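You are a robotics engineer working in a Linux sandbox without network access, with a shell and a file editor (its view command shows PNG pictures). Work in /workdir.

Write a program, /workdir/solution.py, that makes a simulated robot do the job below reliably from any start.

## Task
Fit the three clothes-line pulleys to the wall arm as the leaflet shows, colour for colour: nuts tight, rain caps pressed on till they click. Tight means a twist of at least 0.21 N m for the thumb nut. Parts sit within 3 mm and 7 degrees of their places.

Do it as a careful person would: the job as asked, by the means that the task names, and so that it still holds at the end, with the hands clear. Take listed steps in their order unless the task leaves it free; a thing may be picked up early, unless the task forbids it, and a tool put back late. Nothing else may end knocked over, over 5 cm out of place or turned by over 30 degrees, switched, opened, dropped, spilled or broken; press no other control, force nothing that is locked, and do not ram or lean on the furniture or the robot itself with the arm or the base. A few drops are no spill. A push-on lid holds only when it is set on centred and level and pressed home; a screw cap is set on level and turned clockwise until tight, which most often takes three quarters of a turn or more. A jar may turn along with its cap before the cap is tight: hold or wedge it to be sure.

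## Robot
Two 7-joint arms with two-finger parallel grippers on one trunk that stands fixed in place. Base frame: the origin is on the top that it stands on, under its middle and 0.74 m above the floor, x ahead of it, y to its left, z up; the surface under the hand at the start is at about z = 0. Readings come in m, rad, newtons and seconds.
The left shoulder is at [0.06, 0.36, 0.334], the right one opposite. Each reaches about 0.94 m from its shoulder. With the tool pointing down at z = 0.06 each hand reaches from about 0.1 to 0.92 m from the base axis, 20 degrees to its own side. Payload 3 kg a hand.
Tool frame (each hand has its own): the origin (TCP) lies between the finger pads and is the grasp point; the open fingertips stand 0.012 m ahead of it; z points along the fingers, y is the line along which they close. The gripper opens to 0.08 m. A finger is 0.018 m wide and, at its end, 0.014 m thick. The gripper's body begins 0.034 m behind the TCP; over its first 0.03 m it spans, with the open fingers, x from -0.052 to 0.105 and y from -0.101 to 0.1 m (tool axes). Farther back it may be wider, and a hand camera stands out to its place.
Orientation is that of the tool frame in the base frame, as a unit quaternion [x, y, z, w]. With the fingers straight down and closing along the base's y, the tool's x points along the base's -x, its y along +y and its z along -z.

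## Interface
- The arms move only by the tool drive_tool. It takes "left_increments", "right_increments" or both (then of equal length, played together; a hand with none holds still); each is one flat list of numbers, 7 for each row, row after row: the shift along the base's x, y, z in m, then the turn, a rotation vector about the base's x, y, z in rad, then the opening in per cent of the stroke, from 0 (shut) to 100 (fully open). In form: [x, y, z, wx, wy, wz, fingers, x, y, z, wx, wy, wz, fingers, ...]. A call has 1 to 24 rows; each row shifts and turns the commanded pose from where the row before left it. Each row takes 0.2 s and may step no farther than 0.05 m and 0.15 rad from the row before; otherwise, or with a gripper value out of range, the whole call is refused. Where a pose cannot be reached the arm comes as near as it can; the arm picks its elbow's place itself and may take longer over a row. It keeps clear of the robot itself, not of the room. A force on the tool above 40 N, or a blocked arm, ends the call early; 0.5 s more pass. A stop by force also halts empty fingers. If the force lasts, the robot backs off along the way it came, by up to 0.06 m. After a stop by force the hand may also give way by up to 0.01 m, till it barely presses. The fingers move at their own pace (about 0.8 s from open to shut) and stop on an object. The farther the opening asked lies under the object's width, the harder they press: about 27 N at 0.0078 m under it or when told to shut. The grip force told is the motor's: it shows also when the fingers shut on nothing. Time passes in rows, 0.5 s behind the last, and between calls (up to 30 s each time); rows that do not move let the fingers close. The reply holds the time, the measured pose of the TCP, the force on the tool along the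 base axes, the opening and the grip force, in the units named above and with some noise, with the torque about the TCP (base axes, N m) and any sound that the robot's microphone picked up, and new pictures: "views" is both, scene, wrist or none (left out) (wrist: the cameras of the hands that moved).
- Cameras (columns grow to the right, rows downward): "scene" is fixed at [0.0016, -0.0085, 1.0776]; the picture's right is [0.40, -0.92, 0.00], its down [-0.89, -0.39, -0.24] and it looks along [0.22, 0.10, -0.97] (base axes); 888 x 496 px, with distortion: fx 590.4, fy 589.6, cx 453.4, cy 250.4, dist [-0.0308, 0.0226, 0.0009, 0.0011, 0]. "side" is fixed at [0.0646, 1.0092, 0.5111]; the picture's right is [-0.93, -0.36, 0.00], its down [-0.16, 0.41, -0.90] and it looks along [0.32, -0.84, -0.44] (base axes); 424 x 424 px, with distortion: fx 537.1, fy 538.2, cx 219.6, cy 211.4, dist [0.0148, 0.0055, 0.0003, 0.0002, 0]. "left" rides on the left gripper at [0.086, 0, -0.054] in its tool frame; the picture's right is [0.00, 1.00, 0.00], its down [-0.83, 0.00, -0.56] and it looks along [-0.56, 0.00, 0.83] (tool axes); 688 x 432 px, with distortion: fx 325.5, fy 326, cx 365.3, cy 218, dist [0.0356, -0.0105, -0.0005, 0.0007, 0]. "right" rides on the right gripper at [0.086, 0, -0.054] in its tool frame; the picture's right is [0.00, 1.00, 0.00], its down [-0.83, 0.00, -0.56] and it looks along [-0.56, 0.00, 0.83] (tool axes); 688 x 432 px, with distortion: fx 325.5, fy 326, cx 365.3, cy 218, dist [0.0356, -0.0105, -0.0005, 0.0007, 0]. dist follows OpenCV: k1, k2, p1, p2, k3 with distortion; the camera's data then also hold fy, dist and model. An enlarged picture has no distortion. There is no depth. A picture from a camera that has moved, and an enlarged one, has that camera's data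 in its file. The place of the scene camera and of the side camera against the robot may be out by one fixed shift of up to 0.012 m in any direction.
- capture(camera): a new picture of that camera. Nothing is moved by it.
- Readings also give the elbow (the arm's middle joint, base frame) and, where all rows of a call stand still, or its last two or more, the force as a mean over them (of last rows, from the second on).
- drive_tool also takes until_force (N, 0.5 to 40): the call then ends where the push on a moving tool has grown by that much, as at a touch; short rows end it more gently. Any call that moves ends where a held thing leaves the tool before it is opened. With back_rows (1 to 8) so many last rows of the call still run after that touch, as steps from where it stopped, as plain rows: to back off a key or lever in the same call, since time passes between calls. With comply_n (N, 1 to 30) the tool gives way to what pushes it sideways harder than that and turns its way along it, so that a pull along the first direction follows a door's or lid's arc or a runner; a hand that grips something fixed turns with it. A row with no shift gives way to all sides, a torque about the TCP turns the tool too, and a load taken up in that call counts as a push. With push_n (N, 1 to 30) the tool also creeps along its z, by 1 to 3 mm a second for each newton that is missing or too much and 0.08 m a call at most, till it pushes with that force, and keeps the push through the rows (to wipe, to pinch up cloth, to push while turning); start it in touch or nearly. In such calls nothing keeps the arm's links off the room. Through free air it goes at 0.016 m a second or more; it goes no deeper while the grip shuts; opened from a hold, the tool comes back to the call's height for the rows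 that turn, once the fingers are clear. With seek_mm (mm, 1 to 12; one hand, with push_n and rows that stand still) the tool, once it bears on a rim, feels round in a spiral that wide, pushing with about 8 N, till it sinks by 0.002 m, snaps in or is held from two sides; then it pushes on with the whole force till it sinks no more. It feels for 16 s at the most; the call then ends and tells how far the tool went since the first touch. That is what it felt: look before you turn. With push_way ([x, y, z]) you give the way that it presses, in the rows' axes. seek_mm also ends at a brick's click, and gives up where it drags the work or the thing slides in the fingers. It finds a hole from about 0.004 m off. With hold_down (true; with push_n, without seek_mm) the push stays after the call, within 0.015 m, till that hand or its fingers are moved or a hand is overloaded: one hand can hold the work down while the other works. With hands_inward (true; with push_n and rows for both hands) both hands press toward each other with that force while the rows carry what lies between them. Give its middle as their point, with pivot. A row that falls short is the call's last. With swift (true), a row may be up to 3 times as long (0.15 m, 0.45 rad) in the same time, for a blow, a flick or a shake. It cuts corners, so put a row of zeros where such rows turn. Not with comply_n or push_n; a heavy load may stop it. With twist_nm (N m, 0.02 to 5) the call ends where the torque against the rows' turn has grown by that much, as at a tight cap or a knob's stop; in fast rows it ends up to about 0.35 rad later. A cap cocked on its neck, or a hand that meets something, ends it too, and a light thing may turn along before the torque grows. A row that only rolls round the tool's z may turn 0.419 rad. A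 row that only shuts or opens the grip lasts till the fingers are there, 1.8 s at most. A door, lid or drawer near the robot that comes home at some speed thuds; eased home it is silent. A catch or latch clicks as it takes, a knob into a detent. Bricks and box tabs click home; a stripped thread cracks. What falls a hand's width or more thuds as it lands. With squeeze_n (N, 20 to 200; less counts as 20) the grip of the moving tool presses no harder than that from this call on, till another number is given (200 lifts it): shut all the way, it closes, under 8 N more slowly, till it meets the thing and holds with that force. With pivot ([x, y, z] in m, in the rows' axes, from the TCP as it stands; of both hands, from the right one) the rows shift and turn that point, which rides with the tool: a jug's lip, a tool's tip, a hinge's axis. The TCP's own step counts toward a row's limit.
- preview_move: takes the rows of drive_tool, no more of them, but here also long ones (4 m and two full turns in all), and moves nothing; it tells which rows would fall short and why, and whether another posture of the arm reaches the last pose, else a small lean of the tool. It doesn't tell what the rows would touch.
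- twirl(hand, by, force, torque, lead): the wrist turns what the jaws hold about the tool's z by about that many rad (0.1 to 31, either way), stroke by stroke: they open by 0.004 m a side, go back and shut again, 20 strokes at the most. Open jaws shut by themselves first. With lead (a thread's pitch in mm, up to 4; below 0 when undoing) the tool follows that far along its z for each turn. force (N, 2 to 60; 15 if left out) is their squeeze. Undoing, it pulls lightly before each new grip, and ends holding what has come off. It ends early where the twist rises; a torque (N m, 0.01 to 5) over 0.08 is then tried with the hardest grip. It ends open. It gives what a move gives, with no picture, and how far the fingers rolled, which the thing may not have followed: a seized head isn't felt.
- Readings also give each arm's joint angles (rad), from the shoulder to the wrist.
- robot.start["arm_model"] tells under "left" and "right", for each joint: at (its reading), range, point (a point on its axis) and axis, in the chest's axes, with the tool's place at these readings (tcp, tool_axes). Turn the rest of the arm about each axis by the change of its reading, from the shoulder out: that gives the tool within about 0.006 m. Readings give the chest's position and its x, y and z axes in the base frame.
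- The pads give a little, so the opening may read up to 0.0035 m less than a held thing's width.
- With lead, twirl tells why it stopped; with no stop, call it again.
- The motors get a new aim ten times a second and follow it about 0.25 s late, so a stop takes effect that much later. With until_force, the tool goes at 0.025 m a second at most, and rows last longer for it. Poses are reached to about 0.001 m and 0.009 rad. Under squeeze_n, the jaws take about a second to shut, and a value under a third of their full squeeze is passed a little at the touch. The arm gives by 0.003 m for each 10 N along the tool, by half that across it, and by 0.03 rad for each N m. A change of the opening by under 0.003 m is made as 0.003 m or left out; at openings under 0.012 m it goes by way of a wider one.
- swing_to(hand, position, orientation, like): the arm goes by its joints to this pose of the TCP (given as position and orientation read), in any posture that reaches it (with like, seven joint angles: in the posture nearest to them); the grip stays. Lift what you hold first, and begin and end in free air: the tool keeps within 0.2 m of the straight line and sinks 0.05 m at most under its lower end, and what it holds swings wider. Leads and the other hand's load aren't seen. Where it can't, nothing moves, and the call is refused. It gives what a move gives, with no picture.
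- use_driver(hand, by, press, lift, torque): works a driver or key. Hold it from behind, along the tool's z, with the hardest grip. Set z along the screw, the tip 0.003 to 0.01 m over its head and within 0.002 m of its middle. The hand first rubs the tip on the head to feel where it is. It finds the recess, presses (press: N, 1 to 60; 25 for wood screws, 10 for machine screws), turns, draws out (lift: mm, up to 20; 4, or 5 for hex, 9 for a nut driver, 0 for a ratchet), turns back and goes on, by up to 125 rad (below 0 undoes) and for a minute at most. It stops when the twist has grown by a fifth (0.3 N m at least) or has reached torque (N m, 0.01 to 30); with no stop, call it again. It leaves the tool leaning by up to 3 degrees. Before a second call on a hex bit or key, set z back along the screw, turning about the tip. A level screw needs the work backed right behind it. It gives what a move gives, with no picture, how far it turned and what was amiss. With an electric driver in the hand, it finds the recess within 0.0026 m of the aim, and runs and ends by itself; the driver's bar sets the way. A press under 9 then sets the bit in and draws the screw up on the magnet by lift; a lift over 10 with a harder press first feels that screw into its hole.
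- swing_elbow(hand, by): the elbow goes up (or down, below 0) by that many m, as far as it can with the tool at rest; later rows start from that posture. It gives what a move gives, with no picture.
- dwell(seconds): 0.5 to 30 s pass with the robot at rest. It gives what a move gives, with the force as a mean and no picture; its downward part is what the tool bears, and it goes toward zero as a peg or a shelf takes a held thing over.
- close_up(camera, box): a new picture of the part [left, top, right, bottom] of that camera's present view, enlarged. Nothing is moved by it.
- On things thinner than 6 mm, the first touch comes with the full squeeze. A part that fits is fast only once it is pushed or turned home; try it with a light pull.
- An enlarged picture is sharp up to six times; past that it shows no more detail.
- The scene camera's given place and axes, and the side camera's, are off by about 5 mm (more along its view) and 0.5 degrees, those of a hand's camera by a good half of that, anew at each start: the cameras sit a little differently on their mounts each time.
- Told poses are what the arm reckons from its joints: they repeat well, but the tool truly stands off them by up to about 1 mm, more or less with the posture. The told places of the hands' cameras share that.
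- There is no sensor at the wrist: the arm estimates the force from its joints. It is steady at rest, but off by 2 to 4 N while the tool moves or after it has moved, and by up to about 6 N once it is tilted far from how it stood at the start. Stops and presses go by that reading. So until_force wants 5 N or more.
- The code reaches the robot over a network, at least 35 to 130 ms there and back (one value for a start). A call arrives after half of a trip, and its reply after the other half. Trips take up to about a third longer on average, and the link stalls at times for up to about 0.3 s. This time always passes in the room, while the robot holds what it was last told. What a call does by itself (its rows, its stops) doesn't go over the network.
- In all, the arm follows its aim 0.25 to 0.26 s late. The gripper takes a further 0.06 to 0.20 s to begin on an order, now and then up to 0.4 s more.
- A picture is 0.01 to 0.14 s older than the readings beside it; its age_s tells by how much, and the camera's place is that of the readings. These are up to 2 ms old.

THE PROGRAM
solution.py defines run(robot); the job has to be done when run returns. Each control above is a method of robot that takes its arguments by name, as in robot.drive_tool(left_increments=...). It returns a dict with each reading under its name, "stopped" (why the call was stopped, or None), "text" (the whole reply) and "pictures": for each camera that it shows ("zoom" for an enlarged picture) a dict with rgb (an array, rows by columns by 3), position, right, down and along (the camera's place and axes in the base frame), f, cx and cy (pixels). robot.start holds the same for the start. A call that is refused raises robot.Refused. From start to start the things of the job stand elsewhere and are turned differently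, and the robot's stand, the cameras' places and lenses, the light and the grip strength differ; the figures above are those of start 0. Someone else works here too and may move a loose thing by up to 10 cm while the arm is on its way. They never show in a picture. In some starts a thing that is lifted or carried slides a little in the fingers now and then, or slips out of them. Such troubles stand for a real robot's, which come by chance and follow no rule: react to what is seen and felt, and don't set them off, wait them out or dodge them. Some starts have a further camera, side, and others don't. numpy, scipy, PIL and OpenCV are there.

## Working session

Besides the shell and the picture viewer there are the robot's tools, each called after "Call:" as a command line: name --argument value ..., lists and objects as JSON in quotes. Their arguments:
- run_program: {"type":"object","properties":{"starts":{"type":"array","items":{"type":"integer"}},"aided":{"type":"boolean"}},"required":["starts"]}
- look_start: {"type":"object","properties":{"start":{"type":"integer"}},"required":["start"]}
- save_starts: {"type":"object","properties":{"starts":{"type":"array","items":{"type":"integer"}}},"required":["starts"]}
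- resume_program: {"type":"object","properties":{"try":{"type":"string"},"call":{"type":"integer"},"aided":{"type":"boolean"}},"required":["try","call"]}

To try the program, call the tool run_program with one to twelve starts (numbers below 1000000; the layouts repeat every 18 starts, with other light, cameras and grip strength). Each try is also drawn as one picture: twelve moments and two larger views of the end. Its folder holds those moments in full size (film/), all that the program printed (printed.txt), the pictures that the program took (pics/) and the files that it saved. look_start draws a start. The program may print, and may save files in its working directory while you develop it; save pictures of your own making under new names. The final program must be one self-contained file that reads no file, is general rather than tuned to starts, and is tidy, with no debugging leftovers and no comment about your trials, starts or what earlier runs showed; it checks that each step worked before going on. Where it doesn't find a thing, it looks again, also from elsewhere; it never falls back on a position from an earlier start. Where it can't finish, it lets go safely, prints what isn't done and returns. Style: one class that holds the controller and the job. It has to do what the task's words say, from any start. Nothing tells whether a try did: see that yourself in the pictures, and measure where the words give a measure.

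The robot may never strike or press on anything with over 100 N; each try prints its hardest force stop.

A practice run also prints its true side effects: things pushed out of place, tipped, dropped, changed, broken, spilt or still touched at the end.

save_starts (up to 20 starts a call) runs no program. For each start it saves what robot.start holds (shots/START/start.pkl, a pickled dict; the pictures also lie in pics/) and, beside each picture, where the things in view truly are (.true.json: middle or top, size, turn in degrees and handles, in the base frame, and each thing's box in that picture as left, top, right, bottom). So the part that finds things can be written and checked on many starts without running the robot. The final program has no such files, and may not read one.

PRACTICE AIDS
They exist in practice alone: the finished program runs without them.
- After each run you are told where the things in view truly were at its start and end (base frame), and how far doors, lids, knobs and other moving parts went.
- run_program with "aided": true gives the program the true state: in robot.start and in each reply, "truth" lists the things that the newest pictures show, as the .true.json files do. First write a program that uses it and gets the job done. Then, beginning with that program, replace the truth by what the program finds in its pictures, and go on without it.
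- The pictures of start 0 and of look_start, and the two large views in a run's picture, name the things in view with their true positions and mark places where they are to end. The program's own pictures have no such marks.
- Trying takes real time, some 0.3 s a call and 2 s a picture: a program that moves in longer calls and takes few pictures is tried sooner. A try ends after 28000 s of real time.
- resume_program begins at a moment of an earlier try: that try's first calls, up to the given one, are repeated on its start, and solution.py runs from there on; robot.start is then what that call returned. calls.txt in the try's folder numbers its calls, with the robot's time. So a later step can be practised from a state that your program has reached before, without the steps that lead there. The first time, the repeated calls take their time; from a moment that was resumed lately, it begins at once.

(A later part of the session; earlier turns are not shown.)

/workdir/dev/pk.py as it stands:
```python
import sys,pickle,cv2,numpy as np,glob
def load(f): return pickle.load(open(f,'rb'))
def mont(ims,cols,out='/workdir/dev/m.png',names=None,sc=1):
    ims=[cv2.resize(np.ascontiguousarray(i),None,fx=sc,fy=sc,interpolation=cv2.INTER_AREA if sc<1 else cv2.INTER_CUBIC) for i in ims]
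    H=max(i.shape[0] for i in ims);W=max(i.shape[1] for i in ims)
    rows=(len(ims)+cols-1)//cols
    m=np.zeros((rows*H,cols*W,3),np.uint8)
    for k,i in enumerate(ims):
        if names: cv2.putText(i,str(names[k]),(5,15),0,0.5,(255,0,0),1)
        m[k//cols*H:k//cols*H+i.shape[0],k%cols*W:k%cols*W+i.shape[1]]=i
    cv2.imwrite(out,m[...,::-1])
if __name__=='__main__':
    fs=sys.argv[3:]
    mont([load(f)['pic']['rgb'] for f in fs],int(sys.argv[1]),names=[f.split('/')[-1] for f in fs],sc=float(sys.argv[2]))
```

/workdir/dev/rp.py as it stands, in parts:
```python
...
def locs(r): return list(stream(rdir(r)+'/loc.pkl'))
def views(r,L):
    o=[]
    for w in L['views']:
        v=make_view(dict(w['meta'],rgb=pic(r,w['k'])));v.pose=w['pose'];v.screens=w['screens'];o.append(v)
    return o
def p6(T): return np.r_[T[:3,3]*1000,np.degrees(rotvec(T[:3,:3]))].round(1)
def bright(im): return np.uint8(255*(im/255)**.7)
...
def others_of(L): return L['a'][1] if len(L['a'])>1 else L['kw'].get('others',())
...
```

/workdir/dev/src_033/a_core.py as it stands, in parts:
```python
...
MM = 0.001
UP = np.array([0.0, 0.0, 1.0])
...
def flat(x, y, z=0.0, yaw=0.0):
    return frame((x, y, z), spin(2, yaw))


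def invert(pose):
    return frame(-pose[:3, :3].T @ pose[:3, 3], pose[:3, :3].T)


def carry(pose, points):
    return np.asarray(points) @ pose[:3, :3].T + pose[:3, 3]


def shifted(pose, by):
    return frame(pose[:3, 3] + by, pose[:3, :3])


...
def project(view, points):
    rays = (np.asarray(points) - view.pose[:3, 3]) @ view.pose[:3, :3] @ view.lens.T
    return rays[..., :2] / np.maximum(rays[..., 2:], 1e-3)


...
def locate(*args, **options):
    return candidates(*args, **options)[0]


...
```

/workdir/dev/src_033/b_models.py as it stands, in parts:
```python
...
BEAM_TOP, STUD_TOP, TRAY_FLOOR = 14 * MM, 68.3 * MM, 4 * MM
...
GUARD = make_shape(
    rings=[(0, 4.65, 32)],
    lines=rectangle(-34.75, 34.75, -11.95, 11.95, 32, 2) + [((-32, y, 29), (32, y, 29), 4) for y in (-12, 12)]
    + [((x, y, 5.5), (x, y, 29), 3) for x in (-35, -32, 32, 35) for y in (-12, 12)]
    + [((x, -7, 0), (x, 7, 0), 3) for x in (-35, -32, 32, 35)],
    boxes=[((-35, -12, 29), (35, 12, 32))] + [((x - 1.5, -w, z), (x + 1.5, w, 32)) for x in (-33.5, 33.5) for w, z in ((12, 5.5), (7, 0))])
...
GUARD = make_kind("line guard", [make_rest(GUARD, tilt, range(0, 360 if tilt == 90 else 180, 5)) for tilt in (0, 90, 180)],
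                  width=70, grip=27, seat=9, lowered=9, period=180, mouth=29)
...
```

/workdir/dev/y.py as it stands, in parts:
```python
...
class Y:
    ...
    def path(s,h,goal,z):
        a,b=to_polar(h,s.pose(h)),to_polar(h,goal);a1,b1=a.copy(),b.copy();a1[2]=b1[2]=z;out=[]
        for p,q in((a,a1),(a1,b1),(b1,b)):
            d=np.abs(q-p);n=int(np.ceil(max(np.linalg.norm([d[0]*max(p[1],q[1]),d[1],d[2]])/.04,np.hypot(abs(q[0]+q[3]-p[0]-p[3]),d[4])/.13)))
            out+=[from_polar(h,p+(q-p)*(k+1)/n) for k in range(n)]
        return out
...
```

View /workdir/runs/033_start58/film.png

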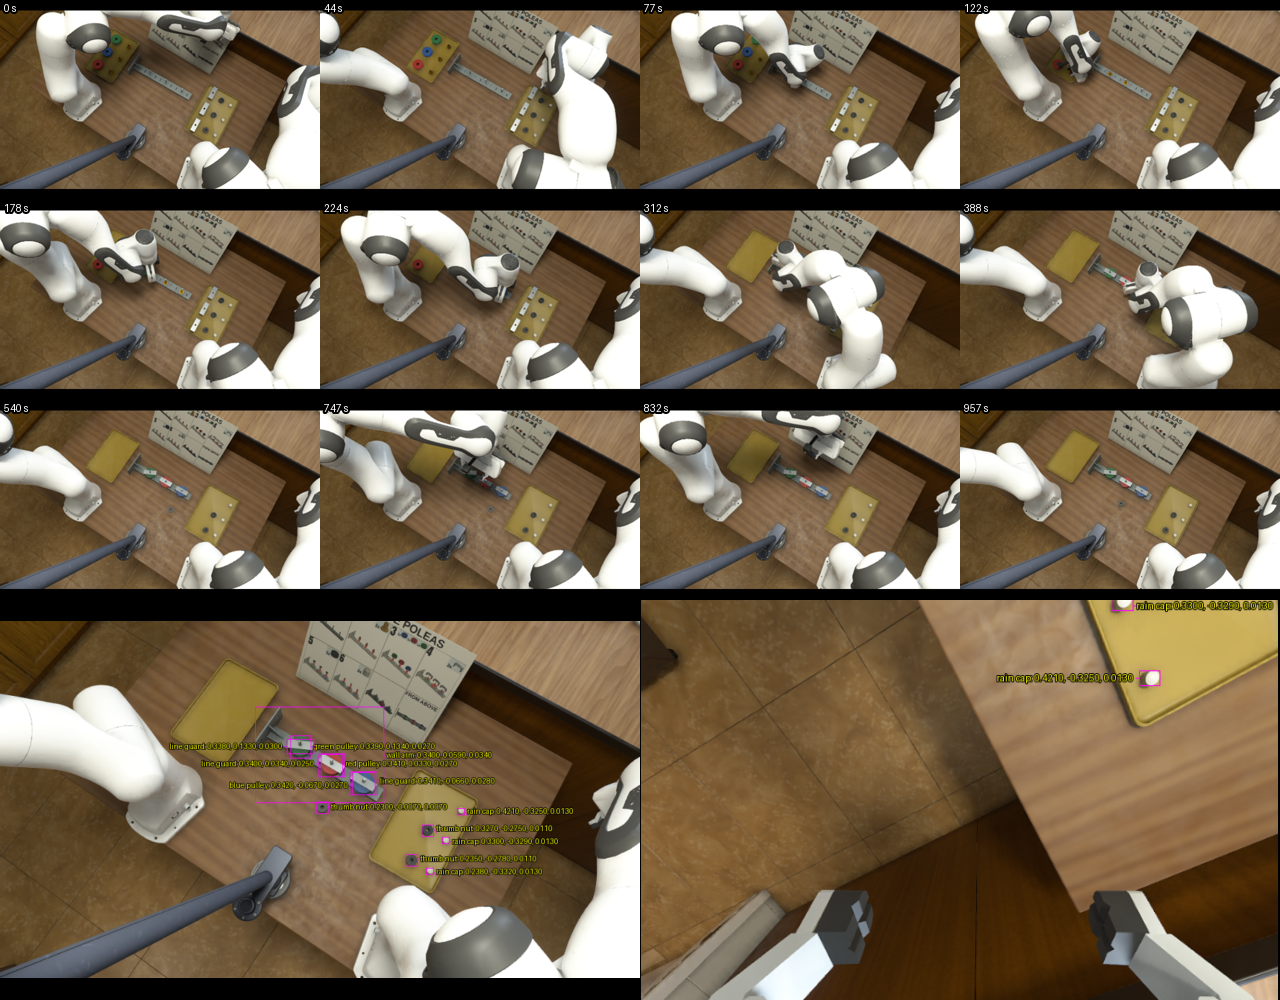

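```bash
cd /workdir; sed -n '480,552p' runs/033_start58/log.txt | cut -c1-200; python3 dev/rp.py 033_start58 P66 P67 P69 P70 P71 P72 P73 P74 P75 P76 P78 P79
```

```text
   #237 capture  P76 
     locate measure_arm [341.   33.4  -1.5   0.    0.  -89.3] share 0.73 L82
     locate height_on_stud [343.1 -64.8   8.1  -1.4   0.8 -89. ] share 0.56 L83
< height_on_stud 0.0095
< make_fast True
> do_step (thumb nut) [1335/63]
> choose (thumb nut, (0, 1, 2)) [1335/63]
   #238 preview every row is in reach
< choose plan(right thumb nut None stud 0 polar [ 14. 370.  18. -11.  -0.])
> pick (plan(right thumb nut None stud 0 polar [ 14. 370.  18. -11.  -0.])) [1345/66]
   #239 t433 r n11 d[  77.4 -204.9  -57. ] w-0.74 g51  -> [ 419.4 -271.6   57.6] F [-1.0, 0.0, -0.9] Tz 0.08 gap 40.5 0.0  
   #240 close_up [260, 187, 475, 322] P77 
     locate pick [ 419.2 -271.5    3.6    0.    -0.    92.2] share 0.82 L84
   #241 t434 r n2 d[ -0.3   0.  -15. ] w-0.00 g51  -> [ 419.3 -271.5   43.2] F [-1.7, 0.0, 0.5] Tz 0.0 gap 40.5 0.0  
   #242 t436 r n8 d[  0.   0. -25.] w0.00 g51 {'until_force': 8} -> [ 419.  -271.7   17.4] F [-0.8, -0.6, 0.6] Tz 0.09 gap 40.5 0.0  
   #243 t438 r n2 d[0. 0. 0.] w0.00 g0 {'squeeze_n': 30} -> [ 418.9 -271.7   17.5] F [-0.8, -0.7, 0.6] Tz 0.09 gap 29.3 29.6  
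> put (right, 0) [1362/66]
> line_up (right, 0) [1362/66]
   #244 t443 r n21 d[-80.3 404.9  82.3] w1.55 g0  -> [338.9 133.7 100.2] F [1.4, 0.9, -0.7] Tz 0.03 gap 29.3 28.5  
   #245 close_up [147, 118, 586, 394] P78 
> measure_held (., right, thumb nut, [  0.    0.   14.  127.3 127.3   0. ]) [1377/67]
     locate measure_held [ 339.6  133.    86.2   -0.1    0.  -179.3] share 0.86 L85
     locate measure_held [ 339.5  133.6   85.9   -0.1    0.5 -179.2] share 0.86 L86
< measure_held [  -0.1   -0.1   13.8 -126.8 -127.5   -0.1]
   #246 capture  P79 
     locate measure_arm [340.6  33.5  -1.    0.   -0.  -89.2] share 0.40 L87
> withdraw () [1382/68]
   #247 t445 r n2 d[ 0.   0.  14.7] w0.00 g0  -> [338.7 132.8 115. ] F [-0.2, 2.1, -1.2] Tz -0.03 gap 29.3 29.0  
> untwist (right) [1387/68]
> do_step (thumb nut) [1387/68]
> find_arm (right) [1387/68]
   #248 t449 r n16 d[  42.7 -100.   187.1] w-1.59 g0  -> [382.2  33.1 301.9] F [1.8, -1.1, -0.7] Tz 0.1 gap 29.3 28.8  
   #249 capture  P80 
     locate find_arm [339.9  33.1  -0.4  -0.    0.1 -89.1] share 0.71 L88
> set_down (right) [1405/75]
   #250 preview every row is in reach
   #251 t460 r n13 d[-151.6   19.7 -263.3] w0.52 g0  -> [230.2  52.9  38.7] F [-2.4, 0.0, 0.0] Tz -0.04 gap 29.3 29.3  
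   #252 t463 r n17 d[  0.   0. -31.] w0.00 g0 {'until_force': 6} -> [230.1  53.3  13.3] F [-1.0, 1.2, -1.1] Tz 0.0 gap 29.3 28.9 stopped in row 15 (right hand): the force on the tool changed by as muc
> let_go (right) [1445/76]
   #253 t464 r n2 d[0. 0. 0.] w0.00 g49  -> [230.1  53.3  13.3] F [-0.9, 1.1, -1.2] Tz 0.01 gap 39.3 0.1  
   #254 t466 r n7 d[  0.    0.  101.7] w0.00 g49  -> [229.3  52.7 114.9] F [1.1, 0.4, -1.4] Tz -0.09 gap 39.3 0.0  
> scan (right, 0.2300, 0.0531, thumb nut) [1451/76]
   #255 t469 r n8 d[ 41.   -0.2 187.1] w-0.53 g100  -> [270.9  52.9 302.2] F [0.9, -0.6, -0.4] Tz -0.23 gap 79.3 0.0  
   #256 close_up [213, 57, 519, 250] P81 
   #257 close_up [214, 181, 516, 371] P82 
  loose [('nut', '', 236, -279, 0, ''), ('cap', '', 238, -333, 0, ''), ('nut', '', 328, -275, 0, ''), ('cap', '', 330, -329, 0, ''), ('cap', '', 421, -325, 0, ''), ('nut', '', 230, 53, 0, '')]
> scan (right, 0.4195, -0.2715, thumb nut) [1464/79]
   #258 t476 r n13 d[ 189.5 -324.6    0. ] w0.00 g100  -> [ 460.  -271.8  302.7] F [1.1, 0.4, 0.0] Tz 0.1 gap 79.3 0.0  
   #259 close_up [214, 59, 519, 250] P83 
   #260 close_up [214, 182, 516, 371] P84 
  loose [('nut', '', 236, -279, 0, ''), ('cap', '', 238, -333, 0, ''), ('nut', '', 230, 53, 0, ''), ('nut', '', 327, -275, 0, ''), ('cap', '', 329, -329, 0, ''), ('cap', '', 421, -325, 0, '')]
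> choose (thumb nut, (0, 1, 2)) [1479/83]
   #261 t484 r n10 d[ -58.3 -275.5   27.9] w-0.50 g100  -> [ 401.6 -547.   330.2] F [0.0, -0.3, 1.8] Tz 0.07 gap 79.3 0.1  
   #262 preview every row is in reach
< choose plan(left thumb nut None stud 0 polar [-61. 351.  14.   1.  -0.])
> pick (plan(left thumb nut None stud 0 polar [-61. 351.  14.   1.  -0.])) [1493/85]
   #263 t489 l n23 d[-171.9 -493.7 -276. ] w-1.55 g51  -> [229.9  52.5  53.9] F [0.6, 1.0, 2.0] Tz 0.03 gap 41.0 0.0  
   #264 close_up [246, 170, 494, 326] P85 
     locate pick [230.8  53.8  -0.4  -0.   -0.   29.4] share 0.85 L93
   #265 t490 l n2 d[  0.4   0.5 -15. ] w-0.01 g51  -> [230.4  53.2  39.2] F [1.3, 0.5, 2.9] Tz 0.06 gap 41.0 0.0  
   #266 t493 l n8 d[  0.   0. -25.] w0.00 g51 {'until_force': 8} -> [230.5  53.4  14.1] F [0.4, -0.2, 0.4] Tz 0.11 gap 41.0 0.0  
   #267 t494 l n2 d[0. 0. 0.] w0.00 g0 {'squeeze_n': 30} -> [230.4  53.3  14.1] F [0.8, 0.2, 0.7] Tz -0.01 gap 29.3 28.0  
> put (left, 0) [1511/85]
> line_up (left, 0) [1511/85]
   #268 t497 l n12 d[107.5  79.3  86.3] w-0.50 g0  -> [338.1 133.4 100.8] F [0.6, 0.4, 1.0] Tz -0.05 gap 29.3 28.8  
   #269 close_up [141, 112, 594, 397] P86 
> measure_held (., left, thumb nut, [  0.    0.   14.  127.3 127.3   0. ]) [1520/85]
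     locate measure_held [338.8 133.   85.8  -0.1  -0.4   1.2] share 0.55 L94
     locate measure_held [338.8 132.8  85.7  -0.3  -0.3   1.6] share 0.59 L95
< measure_held [  -0.4   -0.1   14.5 -127.8 -126.5    0.4]
   #270 capture  P87 
     locate measure_arm [341.2  34.1  -0.5   0.    0.  -89. ] share 0.44 L96
> withdraw () [1525/87]
```

View /workdir/dev/m.png

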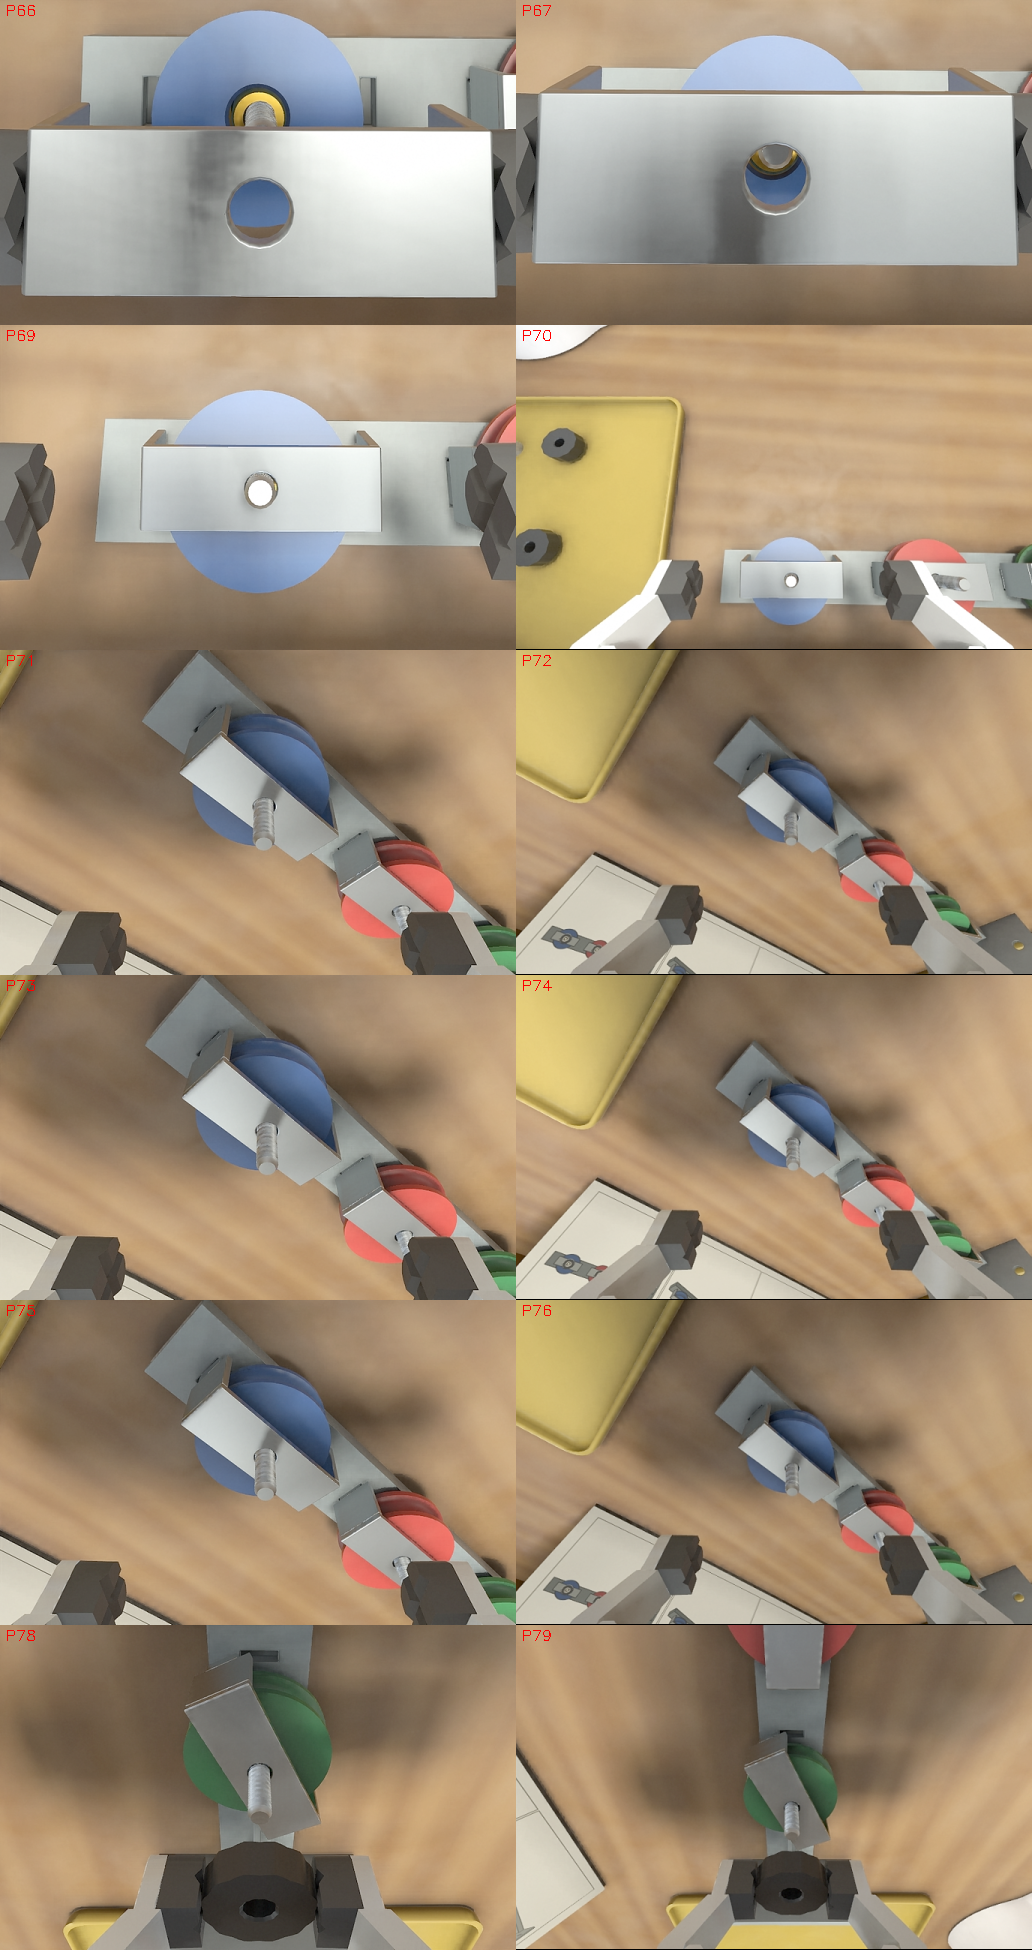

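```bash
cd /workdir; cat > /tmp/c.py <<'E'
import sys;sys.path.insert(0,'/workdir/dev')
from rp import *
r='033_start58'
A={L['i']:L for L in locs(r)};ims=[];names=[]
for i in (62,67,68,75,76,78,80,82,87):
    L=A[i];v=views(r,L)[0];arm=L['r'][0]
    g=arm@flat(-.1,0,.009);u=project(v,carry(g,[0,0,.02])).astype(int)
    im=cv2.copyMakeBorder(bright(v.rgb),200,200,200,200,0);u=np.clip(u,-100,[780,520])+200
    ims.append(cv2.resize(im[u[1]-90:u[1]+90,u[0]-90:u[0]+90],(500,500),interpolation=cv2.INTER_CUBIC));names.append('L%d n%d'%(i,L['n']))
mont(ims,3,names=names)
E
python3 /tmp/c.py
```

```text
(no output)
```

View /workdir/dev/m.png

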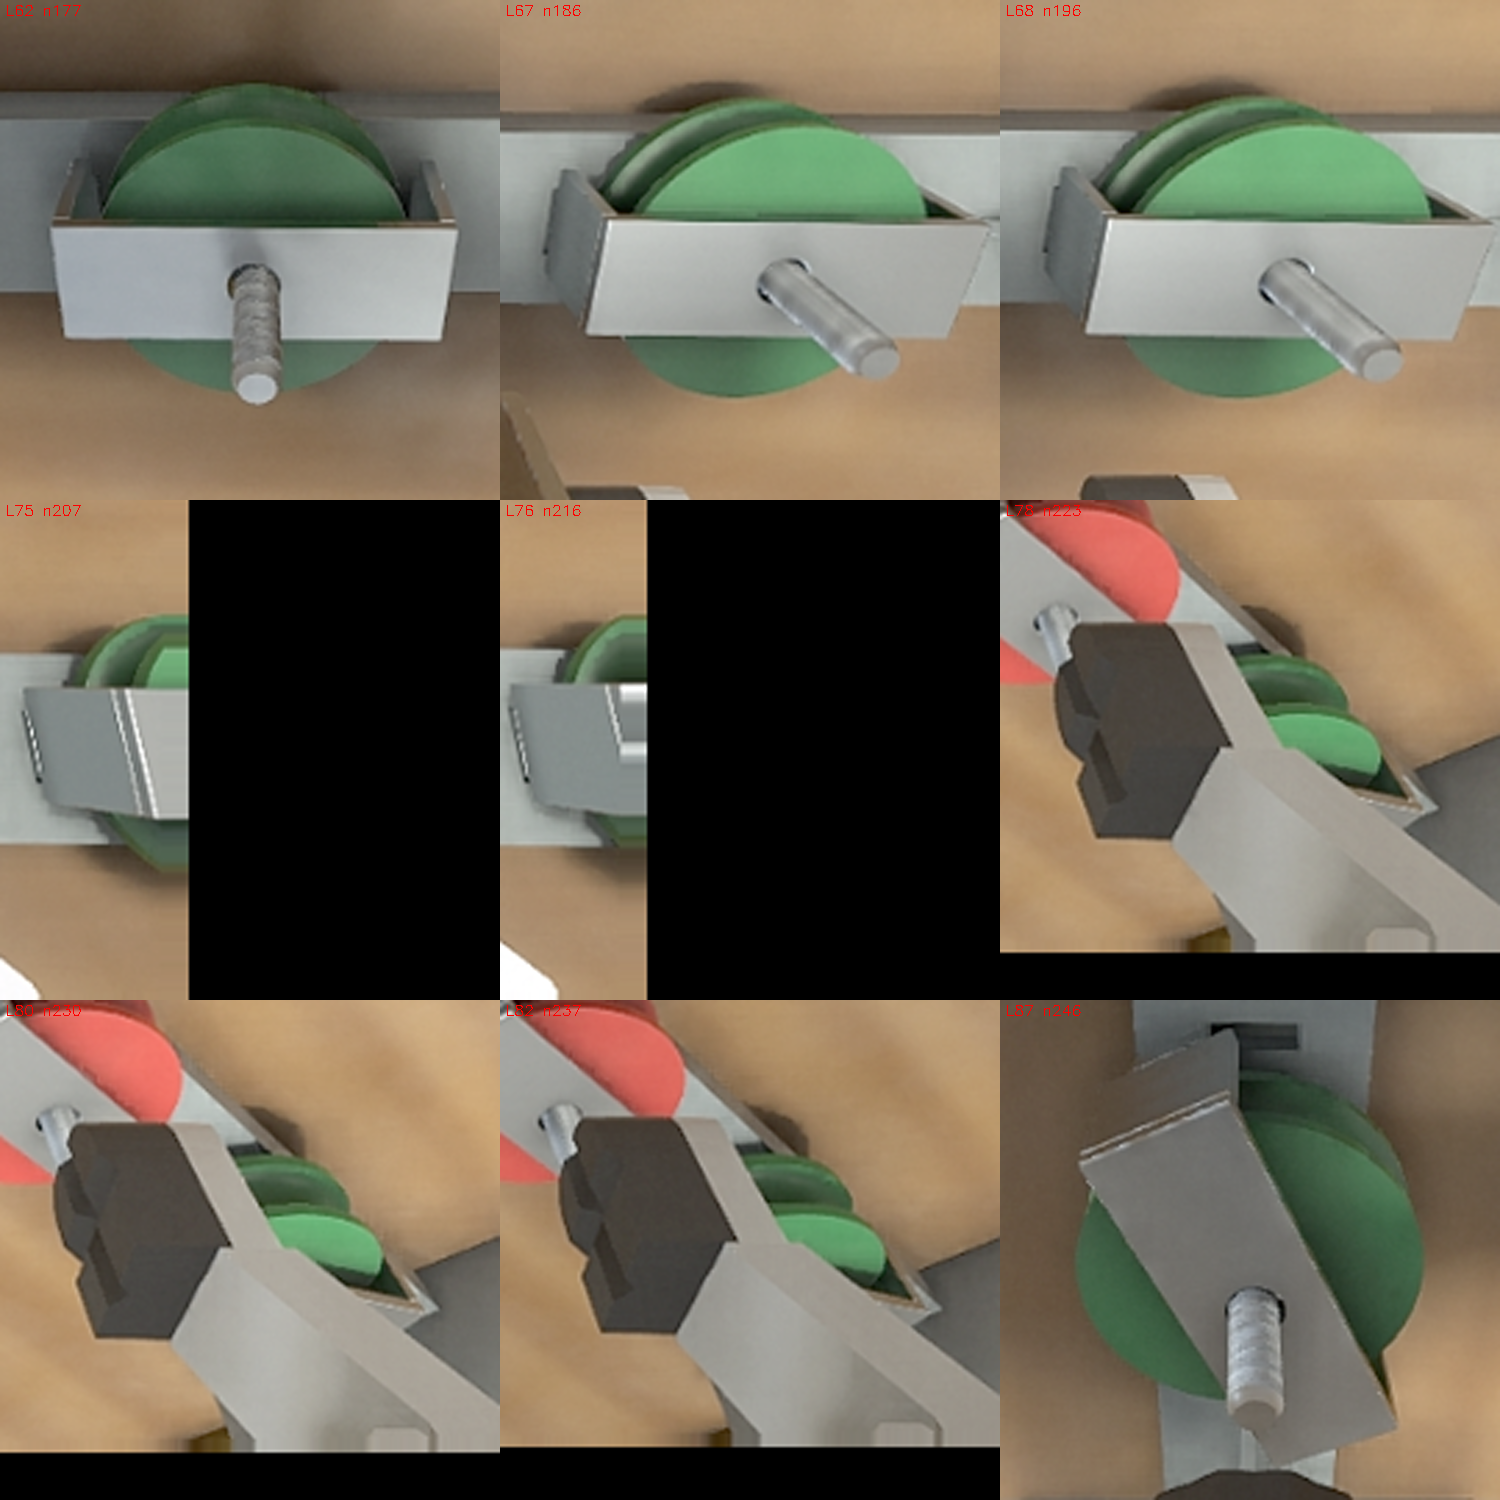

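```bash
cd /workdir; for s in 57 41 43; do echo == $s; awk '/do_step \(pulley/{p=1} /do_step \(line/{p=0} p' runs/033_start$s/log.txt | awk '/make_fast \(pulley, 0/{p=1} p; /< make_fast/{p=0}' | grep -v "close_up\|capture\|^> height\|g100" | cut -c1-170; done; grep -h "< height_on_stud\|^> height_on_stud" runs/033_start*/log.txt | paste - - | sed 's/.*(\(left\|right\), \([a-z ]*\),.*< height_on_stud/\2/' | sort | awk '{k=$1" "(NF>2?$2:""); v[k]=v[k]" "$NF*1000} END{for(k in v) print k":"v[k]}'
```

```text
== 57
> make_fast (pulley, 0) [615/48]
     locate measure_arm [334.8 144.9  -1.   -0.   -0.  -90. ] share 0.95 L45
     locate height_on_stud [334.7 245.4  30.4  -0.1   0.4 -90.1] share 0.90 L46
< height_on_stud 0.0316
> press (pulley, 0, 35) [619/48]
   #126 t230 r n24 d[ 110.2  565.  -156.4] w1.51 g30  -> [511.8  18.6 173.5] F [-0.2, -1.0, -2.6] Tz -0.19 gap 23.9 0.1  
   #127 t232 r n10 d[-177.6  226.9  -58.6] w0.56 g30  -> [333.9 245.  114.3] F [-0.6, 0.4, -3.6] Tz -0.15 gap 23.9 0.0  
   #128 t233 r n19 d[  0.   0. -69.] w0.00 g30 {'until_force': 6} -> [334.3 244.8 106.1] F [-0.6, 1.3, -2.2] Tz 0.04 gap 23.9 0.1 stopped in row 4 (right hand): the force
   #129 t239 r n24 d[  0.6   0.1 -66.1] w0.00 g30 {'until_force': 35} -> [335.  245.9  57. ] F [-1.3, -1.1, -1.1] Tz -0.02 gap 23.9 0.0 stopped in row 24 (right hand): th
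   #130 t240 r n4 d[ 0.  0. 58.] w0.00 g30  -> [335.3 245.8 115.7] F [-1.0, 0.1, -1.8] Tz -0.23 gap 23.9 0.1  
     locate measure_arm [334.3 144.6  -1.7   0.    0.  -90. ] share 0.95 L47
     locate height_on_stud [335.1 245.4  20.    0.    0.1 -90. ] share 0.82 L48
< height_on_stud 0.0217
> press (pulley, 0, 35) [662/49]
   #134 t244 r n3 d[-0.6 -1.2  0. ] w0.19 g30  -> [334.4 244.4 115.5] F [-1.3, 0.3, -0.8] Tz -0.09 gap 23.6 0.1  
   #135 t248 r n19 d[  0.   0. -69.] w0.00 g30 {'until_force': 6} -> [334.3 244.8  51.1] F [-1.3, 1.5, -1.4] Tz 0.05 gap 23.9 0.2 stopped in row 19 (right hand): the forc
   #136 t253 r n24 d[  0.1  -0.1 -11.1] w0.00 g30 {'until_force': 35} -> [334.6 246.   50. ] F [-4.2, -7.5, 17.7] Tz -0.11 gap 23.9 0.8  
   #137 t255 r n5 d[ 0.  0. 65.] w0.00 g30  -> [334.3 244.5 104.8] F [-0.8, -0.6, -3.0] Tz -0.06 gap 23.6 0.1  
     locate measure_arm [334.5 144.4  -1.6  -0.    0.  -90. ] share 0.94 L49
     locate height_on_stud [334.7 244.9  18.8  -0.    0.2 -90. ] share 0.84 L50
< height_on_stud 0.0204
< make_fast True
== 41
> make_fast (pulley, 0) [639/52]
     locate measure_arm [287.1 163.6  -0.   -0.   -0.  -89.8] share 0.86 L48
     locate height_on_stud [287.8 263.4  33.3   0.7  -0.3 -89.9] share 0.73 L49
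< height_on_stud 0.0338
> press (pulley, 0, 35) [644/53]
   #133 t244 r n24 d[ 98.  569.6 -60. ] w1.46 g30  -> [499.8  22.3 269.4] F [-0.4, -0.3, 0.8] Tz -0.05 gap 24.1 0.0  
   #134 t248 r n17 d[-213.4  241.2 -155. ] w0.61 g30  -> [286.6 263.3 114.5] F [-2.1, 0.7, 1.4] Tz -0.02 gap 24.1 0.0  
   #135 t251 r n19 d[  0.   0. -69.] w0.00 g30 {'until_force': 6} -> [286.5 263.5  63.9] F [-1.2, 0.4, 1.6] Tz -0.08 gap 24.1 0.4 stopped in row 15 (right hand): the forc
   #136 t256 r n24 d[  0.4   0.3 -23.9] w0.00 g30 {'until_force': 35} -> [286.5 264.8  49.8] F [-4.0, -6.5, 21.1] Tz 0.17 gap 24.1 0.7  
   #137 t258 r n5 d[ 0.  0. 75.] w0.00 g30  -> [286.9 263.9 115.2] F [0.2, 0.5, -0.3] Tz -0.25 gap 24.1 0.0  
     locate measure_arm [287.3 163.4  -1.   -0.   -0.  -89.7] share 0.90 L50
     locate height_on_stud [287.3 263.6  18.4   0.1  -0.2 -89.8] share 0.82 L51
< height_on_stud 0.0194
< make_fast True
== 43
> make_fast (pulley, 0) [619/44]
     locate measure_arm [284.5 145.2  -1.3   0.   -0.  -90.1] share 0.74 L45
     locate height_on_stud [285.2 244.9  29.5   0.2   0.4 -90. ] share 0.73 L46
< height_on_stud 0.0307
> press (pulley, 0, 35) [623/44]
   #127 t236 r n24 d[  90.   559.1 -151.8] w1.46 g30  -> [491.8  11.8 178.5] F [-1.2, 0.7, 1.4] Tz 0.18 gap 24.4 0.1  
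   #128 t239 r n11 d[-207.6  233.1  -63.2] w0.61 g30  -> [284.4 244.9 114.9] F [1.8, -0.3, 1.4] Tz 0.16 gap 24.4 0.1  
   #129 t243 r n19 d[  0.   0. -69.] w0.00 g30 {'until_force': 6} -> [284.5 245.1  61.4] F [-1.2, 1.1, 2.8] Tz -0.03 gap 24.4 0.0 stopped in row 16 (right hand): the forc
   #130 t248 r n24 d[  0.2   0.1 -21.4] w0.00 g30 {'until_force': 35} -> [285.  246.4  49.8] F [-2.8, -4.9, 23.4] Tz 0.15 gap 24.6 0.6  
   #131 t250 r n5 d[ 0.  0. 75.] w0.00 g30  -> [284.4 245.2 114.8] F [-0.6, 1.0, 0.5] Tz 0.0 gap 24.4 0.0  
     locate measure_arm [284.7 144.8  -1.3   0.    0.  -90. ] share 0.90 L47
     locate height_on_stud [285.3 245.1  18.3   0.1  -0.2 -90. ] share 0.88 L48
< height_on_stud 0.0195
< make_fast True
line guard: 8.1 8.3 8.3 8.4 8.6 8.7 8.7 8.7 8.7 8.7 8.8 8.9 8.9 8.9 8.9 8.9 8.9 9 9 9 9.1 9.1 9.1 9.2 9.3 9.3 9.3 9.4 9.4 9.5 9.5 9.5 9.5 9.6 9.8 9.9 12.7 13.6 16.2
axle bush: 10.6 11.4 12 12 12.2 12.4 12.5 12.7 12.7 12.7 12.9 13.1 13.2 13.2 13.2 13.3 13.4 13.5 13.6 13.6 13.7 13.7 13.8 13.9 13.9 14 14 14 14.1 14.1 14.3 14.4 14.5 14.6 14.6 15.3 15.9 16.1
thumb nut: 39.8 39.8 40 40 40.1 40.2 40.2 40.2 40.3 40.3 40.3 40.3 40.3 40.3 40.4 40.4 40.4 40.5 40.5 40.6 40.6 40.7 40.7 40.7 40.9 41 41 41 41 41.2 41.2 41.3 41.4 46.9 47.2 47.3 47.4 47.5 47.6 47.7 47.7 47.8 47.8 47.9 47.9 48 48 48.1 48.1 48.3 48.3 48.3 48.3 48.3 48.4 48.4 48.5 48.5 48.6 48.7 48.7 48.7 48.8 48.9 48.9 48.9
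rain cap: 59.5 59.8 60 60 60.1 60.1 60.3 60.3 60.4 60.4 60.5 60.5 60.6 60.6 60.6 60.7 60.7 60.7 60.8 60.8 60.8 60.8 60.9 61 61.1 61.2 61.2 61.3 61.4 61.4 61.6 61.7 61.7 61.8 61.8 61.9 61.9 62.1 62.2 62.7
pulley : 17.2 17.2 17.7 17.7 17.8 18 18 18 18 18.1 18.1 18.1 18.1 18.1 18.1 18.2 18.2 18.2 18.2 18.2 18.2 18.2 18.2 18.2 18.3 18.3 18.3 18.3 18.3 18.5 18.5 18.6 19.2 19.4 19.5 20.4 21.7 26.7 29.6 30.4 30.6 30.7 31 31.2 31.3 31.5 31.6 31.6 31.7 31.7 31.8 31.8 32 32.1 32.1 32.1 32.2 32.3 32.4 32.8 32.9 33.5 33.8 34.2 34.2 34.2 34.3 34.5 35.1 35.9 36.1 36.3
```

```bash
cd /workdir; cat > /tmp/d.py <<'E'
import sys;sys.path.insert(0,'/workdir/dev')
from rp import *
for r in sorted(glob.glob('/workdir/runs/033_start*')):
  A=locs(r)
  for j,L in enumerate(A):
    if L['who']=='height_on_stud' and len(L['shape'].points)==len(GUARD.shape.points):
        V=views(r,L);oth=others_of(L);p0=L['poses'][0];place=shifted(p0,-(GUARD.seat+(STUD_TOP-GUARD.mouth-GUARD.seat)/2)*UP)
        V2=views(r,A[j-1])[:1] if A[j-1]['who']=='measure_arm' else []
        out=[]
        for fr,VV in (([MM,MM,3*MM,.01,.01,.1],V),([.5*MM,.5*MM,3*MM,.03,.06,.1],V)):
            p,s=locate(GUARD.shape,L['poses'],VV,L['half'],L['step'],fr,oth);out.append('%s %.2f'%(p6(invert(place)@p),s))
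        print(r[-2:],L['i'],*out,sep=' | ')
E
python3 /tmp/d.py
```

```text
37 | 62 | [ 0.   0.2  9.5  1.2 -0.1 -0.7] 0.81 | [ 0.   0.4  9.5  1.3 -0.1 -0.7] 0.82
37 | 68 | [ 0.4  0.4  9.3  1.2 -0.1 -0.8] 0.81 | [ 0.4  0.5  9.3  1.3 -0.1 -0.8] 0.81
37 | 74 | [-0.1  0.5  9.1  1.1  0.  -0.4] 0.91 | [-0.1  0.5  9.1  1.1  0.  -0.4] 0.91
41 | 65 | [0.5 0.6 8.9 1.2 0.1 0.6] 0.79 | [ 0.6  0.4  9.   1.1 -0.1  0.5] 0.80
41 | 71 | [0.5 0.1 9.1 0.9 0.1 0.3] 0.83 | [0.5 0.1 9.1 1.  0.  0.3] 0.84
41 | 77 | [ 0.4  0.2  8.7  0.8 -0.   0.2] 0.78 | [0.4 0.3 8.7 0.9 0.  0.2] 0.78
43 | 62 | [ 0.3  0.3  8.9  1.   0.1 -0.1] 0.82 | [ 0.3  0.4  8.8  1.1  0.1 -0.1] 0.83
43 | 68 | [ 0.7  0.3  8.9  1.  -0.   0.1] 0.79 | [0.6 0.4 8.8 1.1 0.1 0.2] 0.80
43 | 74 | [-0.2  0.7  8.3  0.9 -0.4 -0.3] 0.81 | [-0.2  0.7  8.4  0.9 -0.5 -0.3] 0.81
45 | 62 | [-0.3  0.6  9.6  0.9  0.2 -0. ] 0.76 | [-0.4  0.7  9.6  0.9  0.2  0. ] 0.76
45 | 68 | [0.5 0.5 9.3 1.1 0.2 0.8] 0.78 | [0.4 0.6 9.2 1.2 0.2 0.9] 0.78
45 | 74 | [ 0.5 -0.4  9.9  0.9  0.2 -0.1] 0.69 | [ 0.3 -0.2  9.9  1.2  0.6  0.1] 0.76
49 | 62 | [ 0.2  1.   8.9  1.3  0.1 -0.5] 0.79 | [ 0.2  1.   8.9  1.3  0.2 -0.4] 0.80
49 | 68 | [ 0.1  0.4  9.1  1.   0.3 -0.3] 0.80 | [ 0.1  0.3  9.2  0.9  0.4 -0.2] 0.81
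49 | 74 | [-0.1  0.4  9.8  0.9 -0.1  0.2] 0.70 | [-0.3  0.5  9.8  1.1  0.2  0.3] 0.73
50 | 62 | [-0.4  0.4  8.7  0.5 -0.1 -0.7] 0.83 | [-0.5  0.6  8.5  0.6 -0.  -0.6] 0.76
50 | 68 | [-0.3 -0.   8.7  0.1 -0.2 -0.1] 0.68 | [-0.2 -0.2  9.   0.1 -0.1 -0.1] 0.77
50 | 74 | [-0.3 -0.4  8.4  0.  -0.5 -0.1] 0.89 | [-0.3 -0.4  8.5  0.1 -0.7 -0.1] 0.87
53 | 64 | [ 0.6 -0.3  9.4  0.1 -0.3 -0.9] 0.79 | [ 0.6 -0.4  9.4  0.1 -0.4 -0.9] 0.79
53 | 70 | [ 0.2 -0.   8.7  0.6 -0.1 -0.1] 0.83 | [ 0.2  0.   8.7  0.6 -0.2 -0.1] 0.83
53 | 76 | [ 0.8 -0.5  9.2  0.3  0.  -0.1] 0.81 | [ 0.5 -0.1  8.8  0.7  0.5  0.1] 0.84
54 | 65 | [-0.5 -0.1  9.5  0.7  0.1 -0.4] 0.79 | [-0.4 -0.   9.5  0.8  0.  -0.5] 0.79
54 | 71 | [-0.6  0.7  9.   1.1  0.  -0.8] 0.83 | [-0.6  0.7  9.   1.2  0.  -0.8] 0.83
54 | 77 | [-0.4  0.2  8.9  0.9  0.1 -0.2] 0.81 | [-0.4  0.2  8.9  0.9  0.1 -0.2] 0.82
56 | 62 | [-0.5  0.2  9.4  0.6  0.1 -0.1] 0.79 | [-0.5  0.2  9.4  0.5  0.1 -0.1] 0.78
56 | 68 | [-0.2  0.4  9.   0.7 -0.1 -0. ] 0.83 | [-0.2  0.5  9.   0.8 -0.1 -0. ] 0.83
56 | 74 | [-0.4 -0.2  8.9  0.8 -0.1 -0.1] 0.78 | [-0.5  0.2  8.6  1.1 -0.1 -0.1] 0.81
57 | 64 | [-0.1  0.6  9.5  0.3  0.   0. ] 0.75 | [-0.1  0.6  9.5  0.4 -0.   0. ] 0.75
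57 | 70 | [0.2 0.2 9.  0.5 0.1 0.5] 0.78 | [ 0.3  0.4  8.9  0.6 -0.1  0.4] 0.81
57 | 76 | [ 0.3  0.1  8.3  0.6 -0.1 -0.2] 0.84 | [ 0.3  0.2  8.2  0.7 -0.1 -0.2] 0.82
58 | 63 | [ 0.4  0.2  8.8  0.3  0.3 -0.3] 0.89 | [ 0.3  0.2  8.8  0.3  0.3 -0.3] 0.89
58 | 69 | [0.2 0.6 8.7 0.3 0.1 0.3] 0.92 | [0.2 0.6 8.7 0.4 0.2 0.3] 0.92
58 | 77 | [-0.2  1.1 12.7  0.3 -0.1  0.3] 0.62 | [ 0.   1.1 12.7  0.3 -0.6  0.3] 0.58
58 | 79 | [-0.8 -1.1 16.2 -0.2 -0.4 -0.6] 0.52 | [-0.5 -0.9 13.1  0.1 -1.4 -0.8] 0.52
58 | 81 | [-0.5 -1.1 13.6 -0.4 -0.8 -0.3] 0.53 | [-1.  -0.2 10.  -3.3 -1.9 -0.8] 0.73
58 | 83 | [-1.8  1.2  9.5 -1.4 -0.4  0.1] 0.56 | [-1.1  0.3 10.2 -2.3 -1.2 -0.2] 0.60
64 | 63 | [-0.2 -0.2  9.3  0.2  0.1 -0.5] 0.77 | [-0.2 -0.2  9.3  0.3  0.1 -0.5] 0.78
64 | 69 | [-0.2 -0.1  8.6  0.2  0.1 -0.1] 0.70 | [ 0.  -0.6  9.1 -0.2 -0.4 -0.3] 0.73
64 | 75 | [ 0.1 -0.4  8.1 -0.1 -0.2 -0. ] 0.90 | [ 0.1 -0.4  8.  -0.1 -0.2 -0. ] 0.90
```

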